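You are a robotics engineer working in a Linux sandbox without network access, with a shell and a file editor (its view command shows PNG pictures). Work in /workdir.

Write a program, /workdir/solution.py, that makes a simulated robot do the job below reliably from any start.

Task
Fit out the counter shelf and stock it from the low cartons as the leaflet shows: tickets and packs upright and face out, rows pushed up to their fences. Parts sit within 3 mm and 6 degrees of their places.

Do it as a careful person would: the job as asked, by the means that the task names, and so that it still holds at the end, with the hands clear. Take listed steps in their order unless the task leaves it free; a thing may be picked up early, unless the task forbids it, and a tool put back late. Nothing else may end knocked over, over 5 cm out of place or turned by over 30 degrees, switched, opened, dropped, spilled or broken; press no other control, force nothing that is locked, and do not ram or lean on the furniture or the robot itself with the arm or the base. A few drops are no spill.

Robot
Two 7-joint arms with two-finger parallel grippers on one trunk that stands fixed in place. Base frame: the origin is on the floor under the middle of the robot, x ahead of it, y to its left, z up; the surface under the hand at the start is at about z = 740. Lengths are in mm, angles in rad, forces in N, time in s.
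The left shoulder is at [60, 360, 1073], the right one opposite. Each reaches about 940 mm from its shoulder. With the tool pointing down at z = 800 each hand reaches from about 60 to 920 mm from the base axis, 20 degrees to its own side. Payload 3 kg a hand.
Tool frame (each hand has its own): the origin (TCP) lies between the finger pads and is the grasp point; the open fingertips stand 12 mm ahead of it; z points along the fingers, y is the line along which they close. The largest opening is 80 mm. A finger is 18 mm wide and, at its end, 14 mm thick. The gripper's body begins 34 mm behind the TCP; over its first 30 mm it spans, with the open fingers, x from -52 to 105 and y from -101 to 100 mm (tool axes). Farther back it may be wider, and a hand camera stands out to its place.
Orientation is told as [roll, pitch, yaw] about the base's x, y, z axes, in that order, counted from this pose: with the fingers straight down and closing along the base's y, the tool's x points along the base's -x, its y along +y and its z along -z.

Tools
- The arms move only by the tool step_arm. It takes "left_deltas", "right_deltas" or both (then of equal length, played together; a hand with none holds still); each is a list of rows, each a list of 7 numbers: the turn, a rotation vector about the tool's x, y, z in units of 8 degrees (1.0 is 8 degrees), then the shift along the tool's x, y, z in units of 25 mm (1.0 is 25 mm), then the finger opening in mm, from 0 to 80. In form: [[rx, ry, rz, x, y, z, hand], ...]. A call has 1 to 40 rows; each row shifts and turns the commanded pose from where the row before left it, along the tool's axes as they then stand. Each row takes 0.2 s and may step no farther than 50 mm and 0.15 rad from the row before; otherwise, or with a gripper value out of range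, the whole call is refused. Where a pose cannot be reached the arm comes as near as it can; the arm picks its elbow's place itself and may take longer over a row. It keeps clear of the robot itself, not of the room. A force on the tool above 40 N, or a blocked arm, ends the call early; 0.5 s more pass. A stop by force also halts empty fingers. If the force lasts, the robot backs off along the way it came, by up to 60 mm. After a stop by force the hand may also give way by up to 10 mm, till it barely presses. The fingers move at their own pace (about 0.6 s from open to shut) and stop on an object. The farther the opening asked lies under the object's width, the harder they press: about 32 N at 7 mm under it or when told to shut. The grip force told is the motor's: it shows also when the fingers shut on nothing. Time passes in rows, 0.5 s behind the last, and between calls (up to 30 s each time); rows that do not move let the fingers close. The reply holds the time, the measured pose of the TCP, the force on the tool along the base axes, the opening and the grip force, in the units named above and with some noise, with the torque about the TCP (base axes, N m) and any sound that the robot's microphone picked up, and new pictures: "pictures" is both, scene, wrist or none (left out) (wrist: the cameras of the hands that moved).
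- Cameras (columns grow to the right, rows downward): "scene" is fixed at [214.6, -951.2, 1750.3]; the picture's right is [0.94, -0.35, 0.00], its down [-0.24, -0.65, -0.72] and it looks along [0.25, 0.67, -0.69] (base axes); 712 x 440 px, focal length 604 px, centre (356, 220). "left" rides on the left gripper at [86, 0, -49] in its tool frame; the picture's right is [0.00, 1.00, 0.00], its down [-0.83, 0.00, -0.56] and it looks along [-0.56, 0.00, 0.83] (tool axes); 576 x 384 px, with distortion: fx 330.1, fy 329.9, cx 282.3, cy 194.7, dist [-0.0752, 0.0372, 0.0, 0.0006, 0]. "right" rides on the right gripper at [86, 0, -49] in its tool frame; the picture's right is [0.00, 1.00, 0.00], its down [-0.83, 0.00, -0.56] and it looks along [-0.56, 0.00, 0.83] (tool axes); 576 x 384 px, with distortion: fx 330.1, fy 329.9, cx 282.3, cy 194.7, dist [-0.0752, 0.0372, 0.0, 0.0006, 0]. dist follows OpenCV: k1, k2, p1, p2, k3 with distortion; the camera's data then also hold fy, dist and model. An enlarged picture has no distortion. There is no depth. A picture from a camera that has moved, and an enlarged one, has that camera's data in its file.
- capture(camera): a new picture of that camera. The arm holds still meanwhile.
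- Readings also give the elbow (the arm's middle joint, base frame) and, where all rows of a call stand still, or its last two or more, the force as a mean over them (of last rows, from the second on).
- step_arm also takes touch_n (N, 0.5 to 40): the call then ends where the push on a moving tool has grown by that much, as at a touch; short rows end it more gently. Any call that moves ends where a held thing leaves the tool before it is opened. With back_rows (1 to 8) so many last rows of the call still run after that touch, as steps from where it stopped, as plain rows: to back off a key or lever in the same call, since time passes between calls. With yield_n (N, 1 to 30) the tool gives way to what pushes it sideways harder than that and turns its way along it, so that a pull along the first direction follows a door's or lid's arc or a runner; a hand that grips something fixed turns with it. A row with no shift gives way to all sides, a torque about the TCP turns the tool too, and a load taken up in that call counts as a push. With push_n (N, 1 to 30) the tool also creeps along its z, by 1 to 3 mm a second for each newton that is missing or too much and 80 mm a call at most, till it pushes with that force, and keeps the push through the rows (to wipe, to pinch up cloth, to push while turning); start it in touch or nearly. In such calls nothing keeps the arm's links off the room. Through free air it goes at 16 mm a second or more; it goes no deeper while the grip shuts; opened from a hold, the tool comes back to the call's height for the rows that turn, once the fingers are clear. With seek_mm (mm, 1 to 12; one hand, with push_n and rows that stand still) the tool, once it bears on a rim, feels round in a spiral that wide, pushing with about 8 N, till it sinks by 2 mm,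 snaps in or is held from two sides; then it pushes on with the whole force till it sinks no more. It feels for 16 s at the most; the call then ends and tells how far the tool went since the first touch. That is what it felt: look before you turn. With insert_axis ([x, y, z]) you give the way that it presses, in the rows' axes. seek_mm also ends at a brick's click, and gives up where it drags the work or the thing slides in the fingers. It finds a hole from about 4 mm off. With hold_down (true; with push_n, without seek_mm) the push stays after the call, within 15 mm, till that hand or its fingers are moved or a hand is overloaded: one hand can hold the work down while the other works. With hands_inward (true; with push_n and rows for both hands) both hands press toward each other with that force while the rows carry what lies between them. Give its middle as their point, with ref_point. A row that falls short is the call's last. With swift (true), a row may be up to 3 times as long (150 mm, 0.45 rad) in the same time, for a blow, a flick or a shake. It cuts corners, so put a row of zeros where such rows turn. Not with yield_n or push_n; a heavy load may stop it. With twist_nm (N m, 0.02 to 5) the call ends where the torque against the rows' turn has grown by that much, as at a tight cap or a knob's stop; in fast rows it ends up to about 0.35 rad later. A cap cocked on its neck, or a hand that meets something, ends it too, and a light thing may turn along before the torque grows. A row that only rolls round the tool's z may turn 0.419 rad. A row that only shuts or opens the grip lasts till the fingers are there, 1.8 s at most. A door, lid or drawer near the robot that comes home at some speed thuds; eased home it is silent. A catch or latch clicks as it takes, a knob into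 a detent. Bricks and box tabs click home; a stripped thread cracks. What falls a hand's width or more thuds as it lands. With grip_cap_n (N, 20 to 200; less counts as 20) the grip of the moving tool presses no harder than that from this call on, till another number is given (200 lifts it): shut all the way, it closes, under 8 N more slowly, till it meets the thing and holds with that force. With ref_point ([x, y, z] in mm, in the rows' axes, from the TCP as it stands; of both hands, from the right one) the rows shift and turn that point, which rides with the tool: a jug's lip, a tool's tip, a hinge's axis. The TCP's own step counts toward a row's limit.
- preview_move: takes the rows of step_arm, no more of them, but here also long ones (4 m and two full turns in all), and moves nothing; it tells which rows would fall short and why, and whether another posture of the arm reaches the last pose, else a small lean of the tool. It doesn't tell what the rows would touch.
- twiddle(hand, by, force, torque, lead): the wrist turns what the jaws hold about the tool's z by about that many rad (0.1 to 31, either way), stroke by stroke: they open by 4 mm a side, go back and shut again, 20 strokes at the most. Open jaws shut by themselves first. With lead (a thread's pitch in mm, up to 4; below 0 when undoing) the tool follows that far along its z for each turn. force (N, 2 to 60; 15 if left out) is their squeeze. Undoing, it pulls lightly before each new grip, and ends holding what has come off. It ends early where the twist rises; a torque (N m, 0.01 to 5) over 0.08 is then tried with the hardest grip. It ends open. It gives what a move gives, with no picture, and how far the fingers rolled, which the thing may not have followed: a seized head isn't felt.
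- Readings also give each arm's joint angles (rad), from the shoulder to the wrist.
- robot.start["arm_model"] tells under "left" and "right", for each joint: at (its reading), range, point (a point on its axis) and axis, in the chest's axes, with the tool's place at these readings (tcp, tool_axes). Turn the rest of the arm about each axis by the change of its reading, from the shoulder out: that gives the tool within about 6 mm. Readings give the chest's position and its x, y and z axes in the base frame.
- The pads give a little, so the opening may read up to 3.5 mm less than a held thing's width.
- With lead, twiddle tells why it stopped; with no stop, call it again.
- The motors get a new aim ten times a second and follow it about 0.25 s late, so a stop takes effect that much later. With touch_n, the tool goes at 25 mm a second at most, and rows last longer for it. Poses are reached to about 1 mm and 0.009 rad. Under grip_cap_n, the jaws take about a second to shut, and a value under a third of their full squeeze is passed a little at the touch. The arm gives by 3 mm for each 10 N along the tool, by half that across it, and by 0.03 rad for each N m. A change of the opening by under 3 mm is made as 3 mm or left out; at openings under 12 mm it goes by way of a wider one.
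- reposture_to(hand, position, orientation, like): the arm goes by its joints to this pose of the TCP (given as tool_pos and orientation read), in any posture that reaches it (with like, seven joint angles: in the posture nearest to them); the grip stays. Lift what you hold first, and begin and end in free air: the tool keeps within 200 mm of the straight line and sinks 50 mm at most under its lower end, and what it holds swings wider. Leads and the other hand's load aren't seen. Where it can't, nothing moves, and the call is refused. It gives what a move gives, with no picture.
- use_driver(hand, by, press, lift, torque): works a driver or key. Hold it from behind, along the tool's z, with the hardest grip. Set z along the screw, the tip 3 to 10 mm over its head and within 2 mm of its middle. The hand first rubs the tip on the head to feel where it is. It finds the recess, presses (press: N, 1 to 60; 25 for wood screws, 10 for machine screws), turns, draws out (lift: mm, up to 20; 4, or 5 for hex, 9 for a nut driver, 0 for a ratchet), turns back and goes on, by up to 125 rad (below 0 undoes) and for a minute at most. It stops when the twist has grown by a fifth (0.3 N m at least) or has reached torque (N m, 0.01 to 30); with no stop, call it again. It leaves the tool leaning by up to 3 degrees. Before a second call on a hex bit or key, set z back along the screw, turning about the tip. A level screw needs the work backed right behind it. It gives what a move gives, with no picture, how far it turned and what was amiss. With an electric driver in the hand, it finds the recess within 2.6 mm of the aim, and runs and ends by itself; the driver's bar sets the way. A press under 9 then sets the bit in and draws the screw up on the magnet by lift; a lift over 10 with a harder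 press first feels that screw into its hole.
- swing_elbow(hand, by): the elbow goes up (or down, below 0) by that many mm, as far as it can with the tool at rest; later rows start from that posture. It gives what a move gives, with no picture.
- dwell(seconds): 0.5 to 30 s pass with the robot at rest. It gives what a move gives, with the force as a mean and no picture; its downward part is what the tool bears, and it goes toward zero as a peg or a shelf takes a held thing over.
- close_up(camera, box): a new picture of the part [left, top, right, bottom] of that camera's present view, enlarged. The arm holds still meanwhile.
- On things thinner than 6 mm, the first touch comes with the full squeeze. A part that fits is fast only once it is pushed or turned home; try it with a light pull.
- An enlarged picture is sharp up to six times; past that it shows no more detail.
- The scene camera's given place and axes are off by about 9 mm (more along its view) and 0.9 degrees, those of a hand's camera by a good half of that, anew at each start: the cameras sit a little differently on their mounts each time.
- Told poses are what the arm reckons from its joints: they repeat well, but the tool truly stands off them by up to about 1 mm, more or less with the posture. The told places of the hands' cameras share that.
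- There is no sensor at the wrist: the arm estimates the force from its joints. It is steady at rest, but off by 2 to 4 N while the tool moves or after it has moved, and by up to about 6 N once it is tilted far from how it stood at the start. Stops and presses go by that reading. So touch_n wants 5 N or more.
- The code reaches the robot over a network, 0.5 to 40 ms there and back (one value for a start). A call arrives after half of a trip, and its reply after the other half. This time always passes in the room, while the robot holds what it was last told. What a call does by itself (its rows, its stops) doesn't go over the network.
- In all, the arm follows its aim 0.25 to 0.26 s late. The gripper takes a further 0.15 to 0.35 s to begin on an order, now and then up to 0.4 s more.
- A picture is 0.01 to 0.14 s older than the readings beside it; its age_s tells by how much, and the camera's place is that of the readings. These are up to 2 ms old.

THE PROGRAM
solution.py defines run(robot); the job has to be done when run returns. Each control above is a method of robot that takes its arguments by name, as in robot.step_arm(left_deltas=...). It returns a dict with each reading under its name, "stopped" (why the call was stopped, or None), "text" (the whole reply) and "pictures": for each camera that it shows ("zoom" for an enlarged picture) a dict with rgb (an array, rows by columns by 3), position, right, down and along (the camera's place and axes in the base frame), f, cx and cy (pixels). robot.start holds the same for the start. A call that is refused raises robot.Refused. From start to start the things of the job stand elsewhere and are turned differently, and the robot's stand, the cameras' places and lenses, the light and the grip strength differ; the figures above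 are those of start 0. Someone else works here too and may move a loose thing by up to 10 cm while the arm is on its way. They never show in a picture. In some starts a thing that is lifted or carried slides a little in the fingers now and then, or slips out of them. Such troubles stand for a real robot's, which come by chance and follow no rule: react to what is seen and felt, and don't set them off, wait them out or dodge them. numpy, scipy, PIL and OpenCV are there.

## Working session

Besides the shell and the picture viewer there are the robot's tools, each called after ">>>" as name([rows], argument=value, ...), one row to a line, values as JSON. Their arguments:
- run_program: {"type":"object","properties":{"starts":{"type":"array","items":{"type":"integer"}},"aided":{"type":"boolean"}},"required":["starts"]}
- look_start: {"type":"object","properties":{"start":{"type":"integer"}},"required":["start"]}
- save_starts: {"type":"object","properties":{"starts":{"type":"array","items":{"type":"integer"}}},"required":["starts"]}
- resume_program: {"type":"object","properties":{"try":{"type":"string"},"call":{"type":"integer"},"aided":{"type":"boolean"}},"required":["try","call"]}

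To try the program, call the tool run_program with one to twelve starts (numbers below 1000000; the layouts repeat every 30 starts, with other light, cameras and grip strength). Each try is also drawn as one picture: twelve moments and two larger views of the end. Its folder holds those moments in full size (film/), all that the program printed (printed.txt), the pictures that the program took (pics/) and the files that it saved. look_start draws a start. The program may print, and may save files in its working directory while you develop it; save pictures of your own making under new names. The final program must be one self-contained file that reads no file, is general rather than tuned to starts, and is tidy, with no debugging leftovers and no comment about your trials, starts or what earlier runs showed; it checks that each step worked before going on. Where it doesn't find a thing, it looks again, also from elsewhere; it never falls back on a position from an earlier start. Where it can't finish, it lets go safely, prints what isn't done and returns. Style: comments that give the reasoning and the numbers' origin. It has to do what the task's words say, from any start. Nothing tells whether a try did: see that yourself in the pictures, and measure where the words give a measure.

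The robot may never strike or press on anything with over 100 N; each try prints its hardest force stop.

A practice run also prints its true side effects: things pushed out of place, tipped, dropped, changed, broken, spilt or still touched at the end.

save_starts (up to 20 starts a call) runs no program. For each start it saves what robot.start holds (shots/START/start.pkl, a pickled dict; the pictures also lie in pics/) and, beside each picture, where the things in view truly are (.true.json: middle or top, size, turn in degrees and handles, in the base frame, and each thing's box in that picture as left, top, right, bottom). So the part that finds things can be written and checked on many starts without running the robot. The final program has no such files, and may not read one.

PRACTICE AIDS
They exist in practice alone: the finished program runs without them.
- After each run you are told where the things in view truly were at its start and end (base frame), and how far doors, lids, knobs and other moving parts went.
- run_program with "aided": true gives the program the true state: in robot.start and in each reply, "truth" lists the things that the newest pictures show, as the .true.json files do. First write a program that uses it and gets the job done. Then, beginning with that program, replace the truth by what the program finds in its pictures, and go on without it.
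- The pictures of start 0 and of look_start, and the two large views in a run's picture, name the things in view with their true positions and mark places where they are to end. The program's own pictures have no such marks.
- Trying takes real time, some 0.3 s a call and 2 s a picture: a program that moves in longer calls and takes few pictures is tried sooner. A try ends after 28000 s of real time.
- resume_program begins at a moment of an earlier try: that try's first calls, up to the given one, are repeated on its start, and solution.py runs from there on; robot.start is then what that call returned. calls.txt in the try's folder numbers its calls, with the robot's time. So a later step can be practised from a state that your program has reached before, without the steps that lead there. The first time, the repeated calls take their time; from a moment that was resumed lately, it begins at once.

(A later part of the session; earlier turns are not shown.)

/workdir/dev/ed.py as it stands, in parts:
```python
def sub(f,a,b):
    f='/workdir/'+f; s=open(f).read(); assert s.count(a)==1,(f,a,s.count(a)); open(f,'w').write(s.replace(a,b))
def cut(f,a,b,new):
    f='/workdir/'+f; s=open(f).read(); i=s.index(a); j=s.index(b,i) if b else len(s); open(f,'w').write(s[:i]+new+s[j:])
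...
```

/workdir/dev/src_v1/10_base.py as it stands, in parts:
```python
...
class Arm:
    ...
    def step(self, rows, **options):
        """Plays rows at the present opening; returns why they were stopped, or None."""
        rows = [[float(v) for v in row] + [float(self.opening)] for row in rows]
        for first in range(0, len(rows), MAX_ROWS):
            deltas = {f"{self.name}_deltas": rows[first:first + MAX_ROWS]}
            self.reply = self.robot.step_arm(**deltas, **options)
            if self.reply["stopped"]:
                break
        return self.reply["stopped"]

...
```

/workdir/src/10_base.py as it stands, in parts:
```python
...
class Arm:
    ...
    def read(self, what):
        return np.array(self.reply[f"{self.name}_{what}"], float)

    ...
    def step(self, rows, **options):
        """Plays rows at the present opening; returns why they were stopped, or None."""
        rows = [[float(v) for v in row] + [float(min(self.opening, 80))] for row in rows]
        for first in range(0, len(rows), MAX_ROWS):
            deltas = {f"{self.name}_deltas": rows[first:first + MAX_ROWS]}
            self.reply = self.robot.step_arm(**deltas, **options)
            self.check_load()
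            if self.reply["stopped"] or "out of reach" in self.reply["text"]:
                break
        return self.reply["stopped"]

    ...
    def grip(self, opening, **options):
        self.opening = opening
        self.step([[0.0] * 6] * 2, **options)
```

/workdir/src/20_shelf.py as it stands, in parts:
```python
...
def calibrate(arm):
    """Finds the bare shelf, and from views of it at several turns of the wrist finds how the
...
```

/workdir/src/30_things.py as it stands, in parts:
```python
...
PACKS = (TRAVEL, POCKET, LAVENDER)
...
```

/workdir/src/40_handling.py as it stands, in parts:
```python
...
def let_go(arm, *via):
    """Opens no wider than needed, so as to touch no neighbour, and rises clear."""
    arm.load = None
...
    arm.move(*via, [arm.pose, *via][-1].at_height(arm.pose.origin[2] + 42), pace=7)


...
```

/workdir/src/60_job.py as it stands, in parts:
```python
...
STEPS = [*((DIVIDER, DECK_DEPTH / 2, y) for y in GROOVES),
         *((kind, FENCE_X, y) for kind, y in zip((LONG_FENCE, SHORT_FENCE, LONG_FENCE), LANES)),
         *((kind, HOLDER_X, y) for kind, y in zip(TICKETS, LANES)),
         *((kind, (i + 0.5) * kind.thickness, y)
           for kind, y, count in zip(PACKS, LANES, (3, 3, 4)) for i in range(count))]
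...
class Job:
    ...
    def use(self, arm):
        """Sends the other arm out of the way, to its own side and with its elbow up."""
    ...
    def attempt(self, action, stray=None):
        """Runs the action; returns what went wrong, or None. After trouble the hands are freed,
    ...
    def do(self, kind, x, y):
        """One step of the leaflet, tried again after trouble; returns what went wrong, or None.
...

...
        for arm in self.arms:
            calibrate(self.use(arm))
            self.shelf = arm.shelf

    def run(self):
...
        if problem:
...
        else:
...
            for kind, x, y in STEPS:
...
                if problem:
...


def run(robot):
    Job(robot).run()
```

```bash
cd /workdir && cat src/40_handling.py src/45_finding.py
```

```text
# ---------------------------------------------------------------- taking and setting down

SEAT_DEPTH = 12.0          # every slot's floor lies this far under the deck
FINGER_GAP = 16.5          # a finger's thickness, and room to open a little
SAG = 15.0                 # a thing may have slid down this far and still be held
VIEW_HEIGHT = 155.0        # the longest thing just fills a picture from here
CARRY_PACE = 25.0          # mm a row

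# What a hand holds: the tool's pose in the thing's frame, the opening, and where it came from.
Load = namedtuple("Load", "kind grip width home")


def grip_on(arm, kind, along=0.0):
    """The tool's pose in the frame of a thing that it holds by its faces, with the camera to the
    arm's own side. A pack is taken high, so that the gripper clears the taller packs beside it."""
    depth = 14 if not kind.is_pack else 8 if kind is LAVENDER else 6
    return hand(0, arm.side * along, -depth, -arm.side * np.pi / 2)


def leaning(kind, angle):
    """A pack's frame, in its upright one, once it has rolled back by this angle on the rounded
    edge of its foot."""
    centre = np.array([kind.thickness / 2 - PACK_ROUNDING, 0, PACK_ROUNDING - kind.height])
    return Frame(centre + [PACK_ROUNDING * angle, 0, 0]) @ Frame.at(pitch=angle) @ Frame(-centre)


def inspect(arm, kind, frame, reach=(22, 40)):
    """An upright thing's frame, measured from straight above, where an error in its height does
    not shift it. None if no such thing stands within reach of the frame."""
    for _ in range(4):
        picture = arm.look_down(frame.origin + VIEW_HEIGHT * UP, wrap(frame.yaw, np.pi))
        score, seen = sightings(picture, kind, frame, reach, 0.15)[0]
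        log('see', kind.name, arm.robot.n, round(score, 2), seen.origin, round(np.degrees(seen.yaw), 1), true_of(arm, kind, seen))
        off, frame = abs((frame.inverse() @ seen).origin), seen
        if off[0] < kind.thickness / 6 + 2 and off[1] < 8:
            break
    return frame if score > 0.35 * kind.is_pack and genuine(picture, kind, score, frame) else None


def gauge(arm, kind, place):
    """How far a plate's top stands beside its place, and how far above it. The first shows from
    straight above; the second by how much the top shifts when it is seen from one side."""
    across, slopes = [], []
    for aside in (0, 60 * np.sign(place.axes[:, 0] @ (arm.shoulder + [550, 0, 0] - place.origin))):
        picture = arm.look_down(place([aside, 0, VIEW_HEIGHT]), wrap(place.yaw, np.pi))
        guess = place @ Frame([across[0] if across else 0, 0, 0])
        score, seen = sightings(picture, kind, guess, (7, 1), 0.03)[0]
        log('placed', arm.robot.n, round(score, 2), (place.inverse() @ seen).origin, true_of(arm, kind, seen))
        if score < 0.12:
            raise Astray("it does not stand in its slot", kind, place)
        across.append((place.inverse() @ seen).origin[0])
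        eye = place.inverse()(picture.eye)
        slopes.append((across[-1] - eye[0]) / eye[2])
    high = (across[1] - across[0]) / (slopes[1] - slopes[0])
    log('GAUGE', kind.name, round(across[0] - high * slopes[0], 1), round(high, 1))
    return across[0], high


def close_on(arm, load, force):
    """Shuts the fingers and checks by their opening that they hold the load."""
    arm.grip(0, grip_cap_n=force)
    if abs(arm.width - load.width) > 2:
        raise Astray("the fingers did not close on it", load.kind, arm.pose @ load.grip.inverse())
    arm.load = load


def take(arm, kind, frame, grip):
    """Grips an upright thing by its faces and eases it off its floor."""
    grasp = frame @ grip
    arm.opening = kind.thickness + (7 if kind.is_pack else 9)
    arm.move(*arm.way_to(grasp.at_height(frame.origin[2] + 55), frame.origin[2] + 55))
    arm.feel(grasp, touch_n=8)
    short = arm.pose.origin - grasp.origin
    if np.linalg.norm(short) > 4:
        raise Astray("the fingers did not get round it", kind, frame)
    close_on(arm, Load(kind, grip.shifted(short[2] * UP), kind.thickness, frame), 20 if kind.is_pack else 200)
    arm.move(arm.pose.shifted(15 * UP), pace=5)


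def carry(arm, place):
    """Lifts the load clear of everything that stands, and takes it across to above the place."""
    kind, grip = arm.load.kind, arm.load.grip
    tallest = DECK_Z + (kind.height if kind.is_pack else DIVIDER.height - SEAT_DEPTH)
    up, *across, _ = arm.way_to(place @ grip, tallest + SAG + kind.height + grip.origin[2])
    arm.move(up, pace=CARRY_PACE)
    arm.move(*across, pace=CARRY_PACE)


def lower(arm, place, *via):
    """Lowers the load till it bears on something; returns how far above its place that is."""
    goal = place @ arm.load.grip
    near = min(SAG, arm.pose.origin[2] - goal.origin[2] + 3)
    if not arm.feel(*(goal.shifted(shift) for shift in via), goal.shifted(near * UP), touch_n=7):
        arm.feel(goal.shifted(-4 * UP), pace=2, touch_n=5.5)
    log('touch', arm.pose.origin - goal.origin)
    return arm.pose.origin[2] - goal.origin[2]


def let_go(arm, *via):
    """Opens no wider than needed, so as to touch no neighbour, and rises clear."""
    arm.load = None
    arm.grip(min(80, max(12, arm.width + 3.2)))
    arm.move(*via, [arm.pose, *via][-1].at_height(arm.pose.origin[2] + 42), pace=7)


def stand(arm, place, room, slack=0.0):
    """Sets the pack down, coming in from a little behind so as not to graze what is in front.
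    If the row in front stands back by some slack, the pack's foot first shoves it up."""
    behind = place.shifted([slack, 0, 0])
    carry(arm, behind.shifted([room, 0, 0]))
    sag = lower(arm, behind, [room, 0, SAG + 8])
    if sag > SAG + 3:
        raise Trouble("something is in the way where it is to stand")
    if slack:
        skim = place.shifted((sag + 3) * UP) @ arm.load.grip
        arm.feel(arm.pose.shifted(3 * UP), skim.shifted([-1.5, 0, 0]), pace=2, touch_n=8)
        lower(arm, place)
    if place.axes[0, 2] < 0.1:
        return let_go(arm)
    # Once the front finger is above the row, the rear one tips the leaning pack forward.
    above = (place @ arm.load.grip).shifted(max(15, sag) * UP)
    let_go(arm, *(above.shifted([-ahead, 0, ahead / 4]) for ahead in (0, 2, 4, 6)))


def slot_in(arm, place, attempts):
    """Lowers the plate into a slot; returns whether it is in. If it bears early it has met the rim,
    or it has slid in the fingers and is home already; feeling round for the slot settles both."""
    goal = place @ arm.load.grip
    for attempt in range(attempts):
        aside = (arm.pose.origin - goal.origin) * [attempt, attempt, 0]
        start = arm.pose.origin[2] - goal.origin[2] + 3 * attempt
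        if lower(arm, place.shifted(aside), start * UP) < 3:
            return True
        caught = arm.step([[0.0] * 6] * 3, push_n=8, seek_mm=3)
        high = arm.pose.origin[2] - goal.origin[2]
        log('SEEK', arm.pose.origin - goal.origin, caught)
        if not caught:    # then its press stays in the commanded pose, at 0.4 mm a newton
            arm.feel(arm.pose.shifted(0.4 * arm.force))
        if high < 3:
            return True
    return caught and high < SAG + 3


def nudge(arm, kind, place, lean):
    """Pushes a leaning plate's top slowly to its place with one finger, and no farther, or it
    would tip over to the other side. The tips stay above the lower plates beside it."""
    arm.opening = kind.thickness + 9
    start = place @ grip_on(arm, kind).at_height(7).shifted([lean, 0, 0])
    way = -place.axes[:, 0] * (lean + np.sign(lean) * 4.5)
    arm.move(*arm.way_to(start.shifted(15 * UP), place.origin[2] + 50))
    if not arm.feel(start, pace=6, touch_n=8):
        arm.feel(start.shifted(way), pace=1.2, touch_n=8)
    arm.move(start.shifted(0.7 * way + 2 * UP), start.shifted(0.7 * way + 25 * UP), pace=6)


def put_back(arm):
    """Returns the load to where it was taken from."""
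    home = arm.load.home
    carry(arm, home)
    if arm.load.kind.is_pack:
        lower(arm, home)
    else:
        slot_in(arm, home, 1)
    let_go(arm)


# ---------------------------------------------------------------- finding what has fallen
# A fallen thing may lie at any angle and height, so it is looked at from five points and the
# pose is sought that fits all five pictures. Such a pose is six numbers: the thing's middle, its
# yaw, the slope of its long axis and its lean about that axis.

VIEWS = ((0, 0), (120, 0), (0, 70), (-120, 0), (0, -70))
VIEWS_Z = 1000.0


def wrapper(kind, rows):
    """Points 10 mm apart on a pack, from its middle, with their normals and their paleness."""
    paleness = 0.25 + 0.1 * np.array([[int(digit) for digit in row] for row in rows.split()])
    turn = np.linspace(-np.pi, np.pi, 721)
    half = np.array([kind.thickness, 1, kind.height]) / 2
    ring = np.transpose([np.sin(turn), 0 * turn, np.cos(turn)])
    ring /= np.linalg.norm(ring / half, 3, axis=1)[:, None]      # between an oval and a box
    arc = np.cumsum(np.linalg.norm(np.diff(ring, axis=0), axis=1))
    count, across = paleness.shape
    ring = ring[np.searchsorted(arc, np.arange(count) * arc[-1] / count)]
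    points = ring[:, None] + np.outer(10 * (np.arange(across) - (across - 1) / 2), [0, 1, 0])
    return points.reshape(-1, 3), np.repeat(unit(ring * abs(ring) / half ** 3), across, 0), paleness.ravel()


# How pale the packs' print is (green over blue, 0 to 9), read off hand camera pictures. Each
# group runs along the pack; the groups go round it from the foot over the face and the top.
WRAPPERS = {
    TRAVEL: wrapper(TRAVEL, """
        32222224633 52111112224 22323333321 12433334321 25634444431 25634444331 12222354431
        22221122222 62111112224 32222224633 31111212213 15555555551 15556666651 13334454432
        24555566663 16777777772 24444444441 41111111213"""),
    POCKET: wrapper(POCKET, """
        55466585 53344345 77677776 77777777 57886676 38776685 37785453 35764443 53343334 55466585
        53233234 34444552 24445542 23445442 24446764 36666774 24443442 53233245"""),
    LAVENDER: wrapper(LAVENDER, """
        44455443334 33333333334 34444544454 23444454543 22345565553 22455566553 22345555443
        34455656544 33344444444 43333333334 44455443334 33333333343 34444555553 34444444443
        33344444443 33344444443 34444467773 46666677774 35555445553 33333333333"""),
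}


def features(picture, kind, boxes):
    """For each pixel: how surely it could be part of a thing of this kind, whether it is clear of
    the fingers and the boxes, and how pale it is. A pack is blue all over but for its print."""
    rgb = cv2.GaussianBlur(picture.rgb, (0, 0), 0.7) / np.float32(picture.arm.cast)
    red, green, blue = rgb.transpose(2, 0, 1) + 8
    pale = np.clip(green / blue, 0.25, 1.15)
    if kind.is_pack:
        purple = np.clip(((red - green) / np.maximum(blue - green, 1) - 0.05) / 0.2, 0, 1)
        body = np.clip((0.9 - pale) / 0.2, 0, 1) * (purple if kind is LAVENDER else 1 - 0.8 * purple)
        belongs = cv2.morphologyEx(cv2.blur(body, (3, 3)), cv2.MORPH_CLOSE, np.ones((13, 13)))
    else:
        belongs = np.sqrt(likeness(rgb, kind.colours[0]))
    if kind in TICKETS:      # its print fills all of its face but a coloured border
        belongs = cv2.morphologyEx(belongs ** (2 if kind is YELLOW_TICKET else 1), cv2.MORPH_CLOSE, np.ones((51, 51)))
    if kind in FENCES:       # as grey as the bench, but for a tinge of blue
        belongs *= np.interp(cv2.blur(blue / red, (3, 3)), [1.04, 1.1], [0.45, 1.15])
    return np.dstack([belongs, picture.clear(boxes), pale]).astype(np.float32)


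def overhang(kind, slope, lean):
    """How far a thing reaches above and below its middle."""
    radius = PACK_ROUNDING * kind.is_pack
    return (radius + abs(np.sin(lean)) * (kind.thickness / 2 - radius) + 0.4 * kind.length * abs(np.sin(slope))
            + abs(np.cos(lean)) * (kind.height / 2 - radius))


def heading(frame):
    """The yaw that a thing would have if it were stood up about its long axis."""
    return np.arctan2(-frame.axes[0, 1], frame.axes[1, 1])


def lean_of(frame):
    """How far a thing has tipped backward about its long axis."""
    return np.arctan2(-frame.axes[2, 0], frame.axes[2, 2])


def axes_of(poses):
    return Rotation.from_euler("ZXY", poses[..., 3:]).as_matrix()


def print_fit(views, kind, poses):
    """For each pose of a pack, the correlation of its print with the pictures, less what is too
    pale, too blue or no part of a pack at all."""
    points, normals, paleness = WRAPPERS[kind]
    turned = axes_of(poses).transpose(0, 2, 1)
    points, normals = poses[:, None, :3] + points @ turned, normals @ turned
    sums = 0
    for picture, image in views:
        values, inside = picture.sample(image, points)
        belongs, clear, pale = values.transpose(2, 0, 1)
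        share = inside * clear * np.maximum(np.sum(unit(picture.eye - points) * normals, 2) - 0.5, 0) + 1e-6
        sums += np.array([np.sum(share * term, 1) for term in
                          (1, (1 - belongs) * (paleness < 0.75), pale, paleness, pale ** 2, paleness ** 2, pale * paleness)])
    foreign, a, b, aa, bb, ab = sums[1:] / sums[0]
    correlation = (ab - a * b) / np.sqrt((aa - a * a + 0.001) * (bb - b * b) + 1e-9)
    return (correlation * sums[0] / (sums[0] + 0.05 * len(paleness))
            - np.sqrt(aa - 2 * ab + bb) - foreign)


def outline_fit(views, kind, poses, gap):
    """For each pose, how well the pictures show its outline, sampled gap mm inside and outside."""
    middle = poses[:, None, :3]
    x, y, z = axes_of(poses).transpose(2, 0, 1)[:, :, None]
    radius = PACK_ROUNDING * kind.is_pack
    along = np.linspace(-0.4, 0.4, 6)[:, None] * kind.length
    across = np.array([-0.3, 0, 0.3])[:, None] * kind.height
    total, weight = 0, 1e-6
    for picture, image in views:
        normal = unit(np.cross(y, middle - picture.eye))
        edge = radius * normal + sum(axis * (size / 2 - radius) * np.sign(np.sum(axis * normal, 2, keepdims=True))
                                     for axis, size in ((x, kind.thickness), (z, kind.height)))
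        rim = np.hstack([edge + along * y, y * kind.length / 2 + across * z])
        out = np.hstack([np.repeat(normal, 6, 1), np.repeat(y, 3, 1)])
        rim += 0.7 * out * (not kind.is_pack)        # its colour bleeds this far over a plate's edge
        rim, out = np.hstack([rim, -rim]), gap * np.hstack([out, -out])
        (inner, a), (outer, b) = (picture.sample(image, middle + rim + way) for way in (-out, out))
        seen = a * b * inner[..., 1] * outer[..., 1]
        total, weight = total + seen * (inner[..., 0] - outer[..., 0]), weight + seen
    sides = np.add.reduceat(total, [0, 6, 9, 15], 1) / (np.add.reduceat(weight, [0, 6, 9, 15], 1) + 2)
    return (sides.mean(1) + sides.min(1)) / 2


def pose_fit(views, kind, poses, gap):
    """Nothing sinks into the bench, and a plate does not float above the rack or the deck."""
    lowest = poses[:, 2] - overhang(kind, *poses[:, 4:].T)
    fit = outline_fit(views, kind, poses, gap) - 0.02 * np.maximum(BENCH_Z - 1 - lowest, 0) - 0.2 * abs(poses[:, 4])
    if kind.is_pack:
        return fit + print_fit(views, kind, poses)
    floor = np.where(views[0][0].arm.shelf.inverse()(poses[:, :3])[:, 0] > HOLDER_X - 6, DECK_Z, RAILS_Z)
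    return 2 * fit - 0.04 * np.maximum(lowest - floor, 0)


def poses_of(pictures, kind, last, boxes):
    """The best fitting poses (score, frame of the middle) for things of this kind. Random poses,
    most of them turned as the thing last was, climb to their best fit in ever sharper pictures."""
    random = np.random.default_rng(0)
    maps = [features(picture, kind, boxes) for picture in pictures]
    centre = last.origin[:2]
    poses = random.uniform([*centre - 120, BENCH_Z, 0, 0, -np.pi / 2],
                           [*centre + 120, DECK_Z, 0, 0, np.pi / 2], (600, 500, 6))
    poses[..., 2] += overhang(kind, 0, poses[..., 5])
    poses[..., 3] = heading(last) + 0.15 * random.standard_cauchy((600, 500)) + np.pi * (np.arange(500) % 2)
    fill = np.mean([picture.sample(cv2.GaussianBlur(image[..., 0] * image[..., 1], (0, 0), 6), poses[..., :3])[0]
                    for picture, image in zip(pictures, maps)], 0)
    poses = poses.reshape(-1, 6)[np.argsort(-(fill * random.random(fill.shape) ** 0.5).ravel())[:12000]]
    for gap, keep in ((6, 200), (4, 60), (3, 20)) if kind.is_pack else ((7, 300), (3, 80), (1.2, 20)):
        blur = (1.0 if kind.is_pack else 0.7) * gap
        views = [(picture, cv2.GaussianBlur(image, (0, 0), blur)) for picture, image in zip(pictures, maps)]
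        scores = np.concatenate([pose_fit(views, kind, some, gap) for some in np.array_split(poses, 20)])
        best = np.argsort(-scores)
        cells = np.round(poses[best] / [15, 25, 15, 0.5, 1, 0.6])      # the best of each cell goes on
        best = best[np.sort(np.unique(cells, axis=0, return_index=True)[1])[:keep]]
        poses, scores = poses[best], scores[best]
        for step in np.geomspace(0.8, 0.15, 16) * gap:
            moved = poses + random.normal(size=(600 // keep, *poses.shape)) * step * [1, 1, 1, 0.025, 0.02, 0.05]
            fits = pose_fit(views, kind, moved.reshape(-1, 6), gap).reshape(moved.shape[:2])
            better = fits.max(0) > scores
            poses[better] = moved[fits.argmax(0), np.arange(len(poses))][better]
            scores = np.maximum(scores, fits.max(0))
    found = []
    for i in np.argsort(-scores):
        if all(np.linalg.norm((poses[i, :3] - other.origin) * [1, 1, 0.3]) > 20 for _, other in found):
            found.append((scores[i], Frame(poses[i, :3], axes_of(poses[i]))))
    return found


def settled(kind, middle):
    """A plate that is nearly level, and nearly at the height of a floor, lies flat on that floor.
    A fence is seen less exactly than the others, since it is half clear."""
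    for floor in np.array([BENCH_Z, RAILS_Z, DECK_Z]) + kind.thickness / 2:
        if abs(middle.origin[2] - floor) < 4.5 and abs(middle.axes[2, 2]) < (0.35 if kind in FENCES else 0.13):
            return Frame.at(*middle.origin[:2], floor, heading(middle), np.sign(lean_of(middle)) * np.pi / 2)
    return middle


def right_way(pictures, kind, middle, last):
    """A plate's outline fits four ways. Its top is told by a divider's rounded corners, a fence's
    white stripe or a ticket's print; for the rest, a plate that falls does not spin round."""
    maps = [np.sqrt(likeness(picture.rgb / np.float32(picture.arm.cast), kind.colours[0])) for picture in pictures]
    end, top = kind.length / 2 - 2, kind.height / 2 - 2

    def colour(way, ys, z):
        return np.mean([picture.sample(image, way(grid([0], ys, z)))[0] for picture, image in zip(pictures, maps)])

    def odds(way):
        along = np.linspace(-0.8, 0.8, 20) * end
        if kind is DIVIDER:
            marks = -colour(way, [-end, end], top)
        elif kind in TICKETS:
            plain = colour(way, along, 2 - top)
            printed = plain - colour(way, along, 0)
            marks = plain - colour(way, along, top - 10) + (0.15 - printed) * np.sign(way.axes[2, 0])
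        else:
            marks = colour(way, along, top)
        log('way', way.axes[:, 1].round(1), way.axes[:, 2].round(1), round(marks, 2))
        return marks + way.axes[:, 1] @ last.axes[:, 1] + 3 * way.axes[2, 2] ** 5

    return max((middle @ Frame.at(yaw=yaw, pitch=pitch) for yaw in (0, np.pi) for pitch in (0, np.pi)), key=odds)


def locate(arm, kind, last, boxes):
    """The frame of a thing that lies near where it last was, and is none of these boxes; or None."""
    pictures = [arm.look_down(np.array([*last.origin[:2] + shift, VIEWS_Z])) for shift in VIEWS]
    found = poses_of(pictures, kind, last, boxes)
    located(arm, kind, last, boxes, found)
    score, middle = found[0]
    if score < (0.4 if kind.is_pack else 0.22):
        return None
    if not kind.is_pack:
        middle = right_way(pictures, kind, settled(kind, middle), last)
    return middle @ Frame([0, 0, kind.height / 2])
```

```bash
cd /workdir && cat build.sh dev/x.sh dev/ed.py dev/debug.py dev/drops.py dev/exp15.py dev/resume.py dev/lg.sh; ls; ls runs | tail -8
```

```text
#!/bin/sh
# ./build.sh [debug]
cd /workdir; if [ -n "$1" ]; then cat src/*.py dev/debug.py > solution.py; else cat src/*.py > solution.py; fi; python3 -m py_compile solution.py
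#!/bin/sh
# x.sh EXPFILE : build an experiment
cd /workdir; cat src/*.py dev/debug.py dev/resume.py dev/drops.py $1 > solution.py; python3 -m py_compile solution.py
def sub(f,a,b):
    f='/workdir/'+f; s=open(f).read(); assert s.count(a)==1,(f,a,s.count(a)); open(f,'w').write(s.replace(a,b))
def cut(f,a,b,new):
    f='/workdir/'+f; s=open(f).read(); i=s.index(a); j=s.index(b,i) if b else len(s); open(f,'w').write(s[:i]+new+s[j:])
B,SH,T,H,J='src/10_base.py','src/20_shelf.py','src/30_things.py','src/40_handling.py','src/60_job.py'
F,R='src/45_finding.py','src/50_righting.py'

# ---- development wrapper (not part of the final program)
import pickle as _pk, time as _tm
np.set_printoptions(precision=2, suppress=True, linewidth=200)
_LOG = []
def log(*a):
    if not _LOG: _LOG.append(open('log.txt', 'w'))
    print(*a, file=_LOG[0], flush=True)
class Spy:
    def __init__(s, robot):
        s.r = robot; s.start = robot.start; s.Refused = robot.Refused; s.n = 0; s.truths = []; s.truth = robot.start.get('truth')
    def __getattr__(s, name):
        f = getattr(s.r, name)
        def g(**k):
            r = f(**k); s.n += 1
            if r.get('truth'): s.truth = r['truth']
            if r.get('pictures'): s.truths = s.truths[-5:]+[r.get('truth') or []]
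            if name == 'step_arm':
                for h in ('left', 'right'):
                    if h + '_deltas' in k:
                        o = {a: b for a, b in k.items() if 'deltas' not in a}
                        extra = [l for l in r['text'].split('\n') if not l.startswith(('left_', 'right_', 'chest', 'clock', 'left joints', 'right joints', 'head', 'stops so'))]
                        log(f"   #{s.n} t{r['clock']} {h[0]} n{len(k[h+'_deltas'])} {r[h+'_tool_pos']} {r[h+'_orientation']} F{r[h+'_contact_force']} w{r[h+'_grip_width']}/{k[h+'_deltas'][-1][6]:.0f} g{r[h+'_grip_force']}", o or '', ' '.join(extra)[:230])
            else: log(f"   #{s.n} {name}", r.get(k.get('hand','')+'_joint angles'))
            return r
        return g
_look = Arm.look
def _look2(self):
    p = _look(self); keep(p); return p
def keep(p, data=None):
    a = p.arm
    data = dict(data or a.reply['pictures'][a.name]); data['rgb'] = cv2.imencode('.png', np.asarray(data['rgb'], np.uint8))[1]
    _pk.dump(dict(pic=data, arm=a.name, cast=a.cast, mount=a.mount, bleed=getattr(a, 'bleed', 0.2), shelf=a.shelf and (a.shelf.origin, a.shelf.axes), truth=a.robot.truth,
                  read={k: v for k, v in a.reply.items() if k not in ('pictures', 'text', 'truth')}), open(f'p{a.robot.n:03d}.pkl', 'wb'))
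Arm.look = _look2

_NAMES={'divider':'lane','long fence':'long','short fence':'short'}
def _true(arm, kind, near):
    nm=_NAMES.get(kind.name,kind.name.split()[0])
    T=[t for t in (arm.robot.truth or []) if t['name'].startswith(nm) and np.linalg.norm(t['centre']-near)<60]
    return min(T,key=lambda t:np.linalg.norm(t['centre']-near)) if T else None
def true_of(arm, kind, frame):
    c=frame([0,0,-kind.height/2]); t=_true(arm,kind,c)
    return t and f"err {c-t['centre']} yaw {t['yaw']+90} tilt {t['tilt']}"
def held(arm, kind, tag):
    f=arm.pose@arm.load.grip.inverse()@Frame([0,0,-kind.height/2]); t=_true(arm,kind,f.origin)
    log('HELD',tag,arm.robot.n,kind.name,t and f"{f.inverse()(t['centre'])} tilt {t['tilt']}")
def lane(arm, kind):
    log('LANE',[(x['name'][:3],arm.shelf.inverse()(x['centre']).round(1).tolist(),x['yaw'],x['tilt']) for x in arm.robot.truth or [] if x['name'][:4]==kind.name[:4] and abs(x['centre'][1]-arm.shelf.origin[1])<200])
def located(arm, kind, last, boxes, found):
    n=arm.robot.n; nm=_NAMES.get(kind.name,kind.name.split()[0])
    T={tuple(t['centre']):t for tr in arm.robot.truths[-5:] for t in tr if t['name'].startswith(nm)}
    T=[t for t in T.values() if t['tilt']>8 or all(np.linalg.norm(t['centre']-b[0].origin)>12 for b in boxes)]
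    t=min(T,key=lambda t:np.linalg.norm((t['centre']-last.origin)[:2])) if T else None
    if t and t['tilt']<8 and np.linalg.norm((t['centre']-last.origin)[:2])>150: t=None
    _pk.dump(dict(kind=kind.name,last=(last.origin,last.axes),boxes=[(f.origin,f.axes,h) for f,h in boxes],truth=t),open(f'loc{n:04d}.pk','wb'))
    s,f=found[0]; e=Rotation.from_matrix(f.axes).as_euler('ZXY',True)
    msg=f"  L{n} {s:.2f}/{found[1][0] if found[1:] else 0:.2f} {f.origin.round().astype(int)} {e.round().astype(int)} "+(f"err {(f.origin-t['centre']).round().astype(int)} y{t['yaw']+90:.0f} t{t['tilt']}" if t else '')
    log(msg); print(f' L{n}:t{t["tilt"] if t else None}'+('?' if not t or np.linalg.norm(f.origin-t['centre'])>9 else ''),end='')
_run=run
def run(robot): _run(Spy(robot))
def surveyed(job):
    T={tuple(t['centre']):t for tr in job.robot.truths[-2:] for t in tr}
    for k,f,s in job.standing:
        nm=_NAMES.get(k.name,k.name.split()[0]); c=f([0,0,-k.height/2])
        e=min((c-t['centre'] for t in T.values() if t['name'].startswith(nm)),key=np.linalg.norm,default=None)
        log('SURVEY',k.name,s,c,e)
# ---- practice drops: the hand tilts and opens during chosen lifts
_rng=np.random.default_rng()
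_carry=carry
DROP=dict(test=lambda arm:False)
def carry(arm, place):
    if not DROP['test'](arm): return _carry(arm, place)
    kind, grip = arm.load.kind, arm.load.grip
    tallest = DECK_Z + (kind.height if kind.is_pack else DIVIDER.height - SEAT_DEPTH)
    up, *across, _ = arm.way_to(place @ grip, tallest + SAG + kind.height + grip.origin[2])
    tilt=_rng.choice([-1,1])*_rng.uniform(*DROP.get('tilt',(.03,.2)))
    arm.move(up.shifted(-_rng.uniform(0,20)*UP)@Frame.at(roll=tilt),pace=CARRY_PACE)
    arm.load=None; arm.opening=max(12,arm.width+8); arm.step([[0.]*6]*3)
    raise Astray("drop",kind,arm.pose@grip.inverse())
def run(robot):
    job=Job(Spy(robot))
    for arm in job.arms:
        calibrate(job.use(arm)); job.shelf=arm.shelf
    todo=[]
    DROP['test']=lambda arm: bool(todo) and todo.pop()
    DROP['tilt']=(.03,.15)
    for kind,x,y in STEPS[:10]:
        todo[:]=[kind is not DIVIDER or _rng.random()<.4]
        p=job.do(kind,x,y)
        if p: print('FAILED',p)
ATTEMPTS=3; MOVES=6
# ---- resume harness: RESUME=(run dir, call) set before this file
import glob as _gl
def resumed(robot):
    robot = Spy(robot)
    pics = {}
    for h in ('left', 'right'):
        r = robot.r.capture(camera=h); pics[h] = r['pictures'][h]
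    robot.start = dict(robot.start); robot.start.update({k: v for k, v in r.items() if k != 'pictures'}); robot.start['pictures'] = pics
    robot.n = RESUME[1] + 2
    job = Job(robot)
    for f in sorted(_gl.glob(f'/workdir/runs/{RESUME[0]}/p*.pkl')):
        k = _pk.load(open(f, 'rb')); a = job.arms[k['arm'] == 'right']
        if k['shelf']: a.mount, a.bleed, a.shelf = k['mount'], k['bleed'], Frame(*k['shelf'])
        a.cast=k.get('cast',np.ones(3))
    for a in job.arms: a.opening = min(80, a.width) if a.read('grip_force') < 5 else 0
    job.shelf = job.arms[1].shelf
    return job
#!/bin/sh
# lg.sh RUN FROM TO
sed -n "/#$2 /,/#$3 /p" runs/$1/log.txt | grep -v "^way\|^SURVEY\|^=====\|0\.59[0-9]*, .*w[78][0-9.]*/80\|0\.6[0-9]*, .*w[78][0-9.]*/80" | sed 's/ t[0-9.]* / /; s/stopped in row \([0-9]*\) ([a-z ]*): the force on the tool changed.*/TOUCH\1/; s/; the commanded.*//; s/^   //; s/'"'"'//g; s/, /,/g' | cut -c1-${4:-150}
__pycache__
build.sh
dev
pics
runs
shots
solution.py
src
start0
view
046_start66
046_start69
046_start71
046_start75
047_start66
047_start68
047_start73
047_start74
```

```bash
cd /workdir && python3 - <<'E'
exec(open('dev/ed.py').read())
sub(B,"+ [float(self.opening)] for row in rows]","+ [float(min(self.opening, 80))] for row in rows]")
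sub(H,"arm.grip(min(80, max(12, arm.width + 3.2)))","arm.grip(max(12, arm.width + 3.2))")
cut(J,"    def run(self):","def run(robot)",'''    def begin(self):
        for arm in self.arms:
            calibrate(self.use(arm))
            self.shelf = arm.shelf

    def run(self):
        problem = self.attempt(self.begin) and self.attempt(self.begin)
        if problem:
            print(f"Nothing is done: {problem}.")
        else:
            short = set()        # a row cannot go on behind a missing pack
            for kind, x, y in STEPS:
                problem = "a pack in front of it is missing" if kind in short else self.do(kind, x, y)
                if problem:
                    print(f"Not done: the {kind.name} at ({x:.0f}, {y:.0f}) on the shelf: {problem}.")
                    short |= {kind} & set(PACKS)
        self.attempt(lambda: self.use(None))


''')
E
./build.sh d
```

```text
(no output)
```

>>> run_program(starts=[76,77,78,79], aided=true)

```text
start 76: the program ran to its end; ended at 969 s after 461 calls; force stops 0; side effects: none; picture: runs/048_start76/film.png
truly, at the start (base frame, mm): lane divider middle [344.0, 145.0, 774.0], turned -86.0 degrees; lane divider middle [357.0, -54.0, 774.0], turned -86.0 degrees; lane divider middle [374.0, 147.0, 774.0], turned -86.0 degrees; lane divider middle [388.0, -52.0, 774.0], turned -86.0 degrees; long front fence middle [309.0, 192.0, 767.0], turned -86.0 degrees; blue price ticket middle [297.0, -84.0, 771.0], turned -86.0 degrees; short front fence middle [320.0, 43.0, 767.0], turned -86.0 degrees; yellow price ticket middle [280.0, 166.0, 771.0], turned -86.0 degrees; long front fence middle [330.0, -105.0, 767.0], turned -86.0 degrees; purple price ticket middle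 [289.0, 41.0, 771.0], turned -86.0 degrees; lavender wipes pack middle [341.0, 452.0, 787.0], turned -104.0 degrees; pocket wipes pack middle [402.0, 435.0, 777.0], turned -107.0 degrees; travel wipes pack middle [463.0, 418.0, 776.0], turned -104.0 degrees; lavender wipes pack middle [523.0, 401.0, 787.0], turned 74.0 degrees; pocket wipes pack middle [584.0, 384.0, 777.0], turned -103.0 degrees; travel wipes pack middle [304.0, -281.0, 776.0], turned -89.0 degrees
truly, at the end (base frame, mm): lane divider middle [542.0, 106.0, 784.0], turned 0.0 degrees; lane divider middle [542.0, -6.0, 784.0], turned -180.0 degrees; lane divider middle [541.0, 256.0, 784.0], turned 0.0 degrees; lane divider middle [543.0, -154.0, 784.0], turned -180.0 degrees; long front fence middle [464.0, 180.0, 777.0], turned -90.0 degrees; blue price ticket middle [440.0, 181.0, 781.0], turned -90.0 degrees; short front fence middle [464.0, 50.0, 777.0], turned -90.0 degrees; yellow price ticket middle [440.0, 51.0, 782.0], turned -90.0 degrees; long front fence middle [464.0, -79.0, 777.0], turned -90.0 degrees; purple price ticket middle [440.0, -80.0, 781.0], turned -90.0 degrees; lavender wipes pack middle [483.0, -80.0, 811.0], turned -90.0 degrees; pocket wipes pack middle [518.0, 50.0, 801.0], turned -90.0 degrees; travel wipes pack middle [558.0, 181.0, 800.0], turned -90.0 degrees; lavender wipes pack middle [513.0, -81.0, 811.0], turned -90.0 degrees; pocket wipes pack middle [553.0, 50.0, 801.0], turned -90.0 degrees; travel wipes pack middle [520.0, 180.0, 800.0], turned -90.0 degrees

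 126 long fence it does not stand in its slot; L139:t0?

start 77: the program ran to its end; ended at 1107 s after 509 calls; force stops 0; side effects: none; picture: runs/048_start77/film.png
truly, at the start (base frame, mm): lane divider middle [464.0, 173.0, 774.0], turned -89.0 degrees; lane divider middle [467.0, -27.0, 774.0], turned -89.0 degrees; lane divider middle [495.0, 173.0, 774.0], turned -89.0 degrees; lane divider middle [498.0, -27.0, 774.0], turned -89.0 degrees; long front fence middle [432.0, 221.0, 767.0], turned -89.0 degrees; blue price ticket middle [405.0, -53.0, 771.0], turned -89.0 degrees; short front fence middle [434.0, 72.0, 767.0], turned -89.0 degrees; yellow price ticket middle [401.0, 197.0, 771.0], turned -89.0 degrees; long front fence middle [436.0, -77.0, 767.0], turned -89.0 degrees; purple price ticket middle [403.0, 72.0, 771.0], turned -89.0 degrees; lavender wipes pack middle [494.0, 404.0, 787.0], turned -82.0 degrees; pocket wipes pack middle [557.0, 411.0, 777.0], turned -86.0 degrees; travel wipes pack middle [619.0, 418.0, 776.0], turned -83.0 degrees; lavender wipes pack middle [682.0, 424.0, 787.0], turned 95.0 degrees; pocket wipes pack middle [744.0, 431.0, 777.0], turned -82.0 degrees; travel wipes pack middle [493.0, -279.0, 776.0], turned -90.0 degrees
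truly, at the end (base frame, mm): lane divider middle [643.0, -154.0, 784.0], turned -180.0 degrees; lane divider middle [642.0, 106.0, 784.0], turned 0.0 degrees; lane divider middle [642.0, -6.0, 784.0], turned -180.0 degrees; long front fence middle [564.0, 180.0, 777.0], turned -90.0 degrees; blue price ticket middle [540.0, 180.0, 781.0], turned -90.0 degrees; short front fence middle [564.0, 50.0, 777.0], turned -90.0 degrees; yellow price ticket middle [540.0, 51.0, 781.0], turned -90.0 degrees; long front fence middle [564.0, -79.0, 777.0], turned -90.0 degrees; purple price ticket middle [539.0, -80.0, 782.0], turned -90.0 degrees; lavender wipes pack middle [584.0, -80.0, 811.0], turned -90.0 degrees; pocket wipes pack middle [618.0, 51.0, 801.0], turned -90.0 degrees; lavender wipes pack middle [614.0, -79.0, 811.0], turned -90.0 degrees; pocket wipes pack middle [653.0, 51.0, 801.0], turned -90.0 degrees; lavender wipes pack middle [644.0, -80.0, 811.0], turned -90.0 degrees; pocket wipes pack middle [584.0, 51.0, 801.0], turned -90.0 degrees; lavender wipes pack middle [674.0, -81.0, 811.0], turned -90.0 degrees

 234 purple ticket it slipped out of the fingers; L247:t90 L262:t90

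start 78: the program ran to its end; ended at 955 s after 459 calls; force stops 0; side effects: none; picture: runs/048_start78/film.png
truly, at the start (base frame, mm): lane divider middle [340.0, 196.0, 774.0], turned -91.0 degrees; lane divider middle [338.0, -4.0, 774.0], turned -91.0 degrees; lane divider middle [371.0, 195.0, 774.0], turned -91.0 degrees; lane divider middle [369.0, -5.0, 774.0], turned -91.0 degrees; long front fence middle [310.0, 245.0, 767.0], turned -91.0 degrees; blue price ticket middle [276.0, -29.0, 771.0], turned -91.0 degrees; short front fence middle [308.0, 96.0, 767.0], turned -91.0 degrees; yellow price ticket middle [278.0, 221.0, 771.0], turned -91.0 degrees; long front fence middle [306.0, -53.0, 767.0], turned -91.0 degrees; purple price ticket middle [277.0, 96.0, 771.0], turned -91.0 degrees; lavender wipes pack middle [366.0, 439.0, 787.0], turned -85.0 degrees; pocket wipes pack middle [429.0, 443.0, 777.0], turned -88.0 degrees; travel wipes pack middle [492.0, 447.0, 776.0], turned -85.0 degrees; lavender wipes pack middle [555.0, 451.0, 787.0], turned 93.0 degrees; pocket wipes pack middle [618.0, 455.0, 777.0], turned -84.0 degrees; travel wipes pack middle [359.0, -244.0, 776.0], turned -85.0 degrees
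truly, at the end (base frame, mm): lane divider middle [543.0, 44.0, 784.0], turned 0.0 degrees; lane divider middle [543.0, -104.0, 784.0], turned -180.0 degrees; short front fence middle [464.0, 101.0, 777.0], turned -90.0 degrees; yellow price ticket middle [440.0, 100.0, 781.0], turned -90.0 degrees; long front fence middle [465.0, -29.0, 777.0], turned -90.0 degrees; purple price ticket middle [440.0, -30.0, 781.0], turned -90.0 degrees; lavender wipes pack middle [513.0, -30.0, 811.0], turned -90.0 degrees; pocket wipes pack middle [518.0, 99.0, 801.0], turned -90.0 degrees; lavender wipes pack middle [483.0, -31.0, 811.0], turned -90.0 degrees; pocket wipes pack middle [553.0, 101.0, 801.0], turned -90.0 degrees; lavender wipes pack middle [543.0, -29.0, 811.0], turned -90.0 degrees; pocket wipes pack middle [483.0, 101.0, 801.0], turned -90.0 degrees; lavender wipes pack middle [574.0, -29.0, 811.0], turned -90.0 degrees; green hand wipes pack middle [380.0, 770.0, 798.0], turned -88.0 degrees; teal sample box lid middle [450.0, -634.0, 741.0], turned to 0.0 degrees (shut 90.0, open 0.0); teal sample box left lid wing middle [334.0, -631.0, 741.0], turned to 0.0 degrees (shut 90.0, open 0.0)
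truly, parts that move: teal sample box lid turns from 90 (shut) to 0 (open) degrees: 0 at the start, 0 to 0 on the way, 0 at the end; teal sample box left lid wing turns from 90 (shut) to 0 (open) degrees: 0 at the start, 0 to 0 on the way, 0 at the end

start 79: the program ran to its end; ended at 903 s after 438 calls; force stops 0; side effects: none; picture: runs/048_start79/film.png
truly, at the start (base frame, mm): lane divider middle [463.0, 180.0, 774.0], turned -91.0 degrees; lane divider middle [460.0, -20.0, 774.0], turned -91.0 degrees; lane divider middle [494.0, 179.0, 774.0], turned -91.0 degrees; lane divider middle [491.0, -21.0, 774.0], turned -91.0 degrees; long front fence middle [433.0, 229.0, 767.0], turned -91.0 degrees; blue price ticket middle [398.0, -44.0, 771.0], turned -91.0 degrees; short front fence middle [431.0, 80.0, 767.0], turned -91.0 degrees; yellow price ticket middle [401.0, 206.0, 771.0], turned -91.0 degrees; long front fence middle [429.0, -69.0, 767.0], turned -91.0 degrees; purple price ticket middle [400.0, 81.0, 771.0], turned -91.0 degrees; lavender wipes pack middle [500.0, 493.0, 787.0], turned -99.0 degrees; pocket wipes pack middle [562.0, 482.0, 777.0], turned -103.0 degrees; travel wipes pack middle [623.0, 470.0, 776.0], turned -100.0 degrees; lavender wipes pack middle [685.0, 459.0, 787.0], turned 78.0 degrees; pocket wipes pack middle [747.0, 447.0, 777.0], turned -99.0 degrees; travel wipes pack middle [447.0, -246.0, 776.0], turned -89.0 degrees
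truly, at the end (base frame, mm): lane divider middle [643.0, 304.0, 784.0], turned 0.0 degrees; lane divider middle [643.0, 44.0, 784.0], turned 0.0 degrees; lane divider middle [642.0, 156.0, 784.0], turned 0.0 degrees; lane divider middle [642.0, -104.0, 784.0], turned -180.0 degrees; long front fence middle [564.0, 231.0, 777.0], turned -90.0 degrees; blue price ticket middle [540.0, 230.0, 781.0], turned -90.0 degrees; short front fence middle [564.0, 99.0, 777.0], turned -90.0 degrees; yellow price ticket middle [540.0, 100.0, 782.0], turned -90.0 degrees; long front fence middle [564.0, -29.0, 777.0], turned -90.0 degrees; purple price ticket middle [540.0, -30.0, 782.0], turned -90.0 degrees; lavender wipes pack middle [582.0, -29.0, 811.0], turned -90.0 degrees; pocket wipes pack middle [617.0, 99.0, 801.0], turned -90.0 degrees; travel wipes pack middle [658.0, 229.0, 800.0], turned -91.0 degrees; lavender wipes pack middle [612.0, -31.0, 811.0], turned -90.0 degrees; pocket wipes pack middle [652.0, 100.0, 801.0], turned -90.0 degrees; travel wipes pack middle [620.0, 228.0, 800.0], turned -90.0 degrees
```

```bash
cd /workdir; dev/lg.sh 048_start76 116 175 190
```

```text
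#116 r n8 [465.3,168.9,855.2] [-0.002,-0.002,1.576] F[-2.0,0.6,-0.2] w3.0/0 g25.8  
#117 r n1 [464.2,169.0,812.2] [0.0,-0.002,1.568] F[-0.7,0.6,-2.7] w3.0/0 g25.4 {touch_n: 8} 
#118 r n1 [464.3,168.9,812.3] [0.0,-0.002,1.568] F[-0.8,0.5,-2.8] w3.0/0 g25.3 {pictures: wrist} 
HELD carried 118 long fence [-0.63 -1.86  0.23] tilt 0
#119 r n2 [465.5,168.9,799.2] [0.0,0.0,1.576] F[0.0,-0.6,-1.5] w3.0/0 g25.0 {touch_n: 7} 
#120 r n10 [465.1,169.6,784.9] [0.0,-0.002,1.574] F[-1.2,0.1,-0.7] w3.0/0 g24.9 {touch_n: 5.5} TOUCH10
touch [-0.15  0.48  0.24]
#121 r n2 [465.1,169.5,784.9] [0.0,-0.002,1.574] F[-0.7,-0.1,-0.5] w12.0/12 g0.1  
#122 r n7 [465.7,168.7,826.9] [0.0,-0.002,1.574] F[-0.2,1.6,-0.6] w12.0/12 g0.0  
placed 124 0.56 [ 0.43 -0.32  0.  ] err [0.9  0.66 0.19] yaw 0.0 tilt 0
placed 126 0.1 [-6.78 -0.96  0.  ] err [-6.31  0.01  0.19] yaw 0.0 tilt 0
ASTRAY it does not stand in its slot
#128 r n24 [398.1,-620.9,1052.0] [0.0,-0.002,0.799] F[-1.8,-0.5,-0.1] w80.0/80 g0.0  
#129 reposture_to [-0.136,-0.389,-0.497,2.482,-0.215,1.016,-1.286]
  L139 0.26/0.17 [464 181 788] [ 0  0 -2] err [-1  1 11] y0 t0
see long fence 141 0.28 [464.16 185.81 809.71] 0.3 err [-0.84  5.81 11.21] yaw 0.0 tilt 0
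placed 143 0.27 [0.21 0.14 0.  ] err [-0.63  5.95 11.21] yaw 0.0 tilt 0
placed 145 0.45 [4.03 0.3  0.  ] err [ 3.18  6.12 11.21] yaw 0.0 tilt 0
GAUGE long fence 0.2 -10.4
see long fence 147 0.36 [464.46 181.32 799.31] 0.2 err [-0.54  1.32  0.81] yaw 0.0 tilt 0
#148 l n7 [465.5,191.0,853.7] [-0.002,0.0,-1.571] F[-0.6,-0.6,1.5] w12.4/12 g0.2  
#149 l n2 [464.7,191.1,784.5] [-0.002,0.0,-1.571] F[-1.1,-1.6,0.8] w12.4/12 g0.1 {touch_n: 8} 
#150 l n2 [464.8,191.1,784.5] [-0.002,0.0,-1.571] F[-1.0,-1.6,0.7] w3.0/0 g25.0 {grip_cap_n: 200} 
#151 l n4 [464.8,191.3,799.8] [-0.002,0.0,-1.569] F[-1.8,-1.4,-0.4] w3.0/0 g25.0  
#152 l n3 [464.5,191.5,855.2] [-0.002,0.0,-1.571] F[-0.5,-0.3,-0.8] w3.0/0 g24.7  
#153 l n1 [465.8,190.3,855.2] [-0.002,0.0,-1.571] F[-0.8,-0.3,-0.7] w3.0/0 g25.3  
#154 l n1 [465.6,190.7,811.7] [0.007,0.002,-1.571] F[-1.3,-0.8,0.6] w3.0/0 g25.1 {touch_n: 8} 
#155 l n1 [465.5,190.9,811.6] [0.005,0.002,-1.571] F[-1.4,-0.7,0.6] w3.0/0 g24.9 {pictures: wrist} 
HELD carried 155 long fence [ 0.15 -0.9  -0.12] tilt 0
#156 l n2 [464.7,191.5,799.4] [-0.004,0.002,-1.571] F[-1.0,-1.0,0.0] w3.0/0 g25.1 {touch_n: 7} 
#157 l n10 [465.0,191.6,784.5] [-0.002,0.002,-1.571] F[-0.1,-0.8,0.5] w3.0/0 g24.9 {touch_n: 5.5} TOUCH10
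touch [-0.12  0.49  0.14]
#158 l n2 [464.9,191.5,784.5] [0.005,0.002,-1.571] F[0.0,-0.8,0.3] w12.0/12 g0.1  
#159 l n7 [464.7,191.3,826.3] [0.007,0.002,-1.571] F[-1.2,0.2,0.0] w12.0/12 g0.0  
placed 161 0.34 [-0.58  0.17  0.  ] err [-1.11  1.37  0.89] yaw 0.0 tilt 0
placed 163 0.6 [-0.53  0.01  0.  ] err [-1.06  1.21  0.89] yaw 0.0 tilt 0
GAUGE long fence -0.6 -0.1
see short fence 165 0.61 [317.19  44.23 789.  ] 4.1 err [-0.81  1.23  0.5 ] yaw 4.0 tilt 0
see short fence 167 0.61 [317.31  44.05 789.  ] 4.1 err [-0.69  1.05  0.5 ] yaw 4.0 tilt 0
#168 l n7 [317.6,42.6,843.1] [0.0,0.0,-1.499] F[-0.8,-0.4,0.1] w12.2/12 g0.0  
#169 l n2 [318.5,42.5,774.4] [-0.001,0.0,-1.499] F[-0.4,-0.3,0.4] w12.2/12 g0.1 {touch_n: 8} 
#170 l n2 [318.6,42.5,774.4] [-0.001,0.0,-1.499] F[-0.4,-0.4,0.4] w3.0/0 g24.6 {grip_cap_n: 200} 
#171 l n4 [318.2,42.8,788.3] [-0.001,0.0,-1.499] F[-0.4,-0.3,0.2] w3.0/0 g25.3  
#172 l n3 [318.5,42.5,856.2] [-0.001,0.002,-1.499] F[-1.6,-0.1,0.1] w3.0/0 g25.1  
#173 l n8 [465.3,50.2,855.8] [0.009,-0.005,-1.573] F[-2.9,-1.8,0.7] w3.0/0 g25.5  
#174 l n1 [465.3,49.5,811.8] [0.0,0.003,-1.573] F[-0.9,-0.5,0.8] w3.0/0 g25.1 {touch_n: 8} 
#175 l n1 [464.7,49.6,811.5] [0.0,0.003,-1.573] F[-1.1,-0.4,0.6] w3.0/0 g24.6 {pictures: wrist} 
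```

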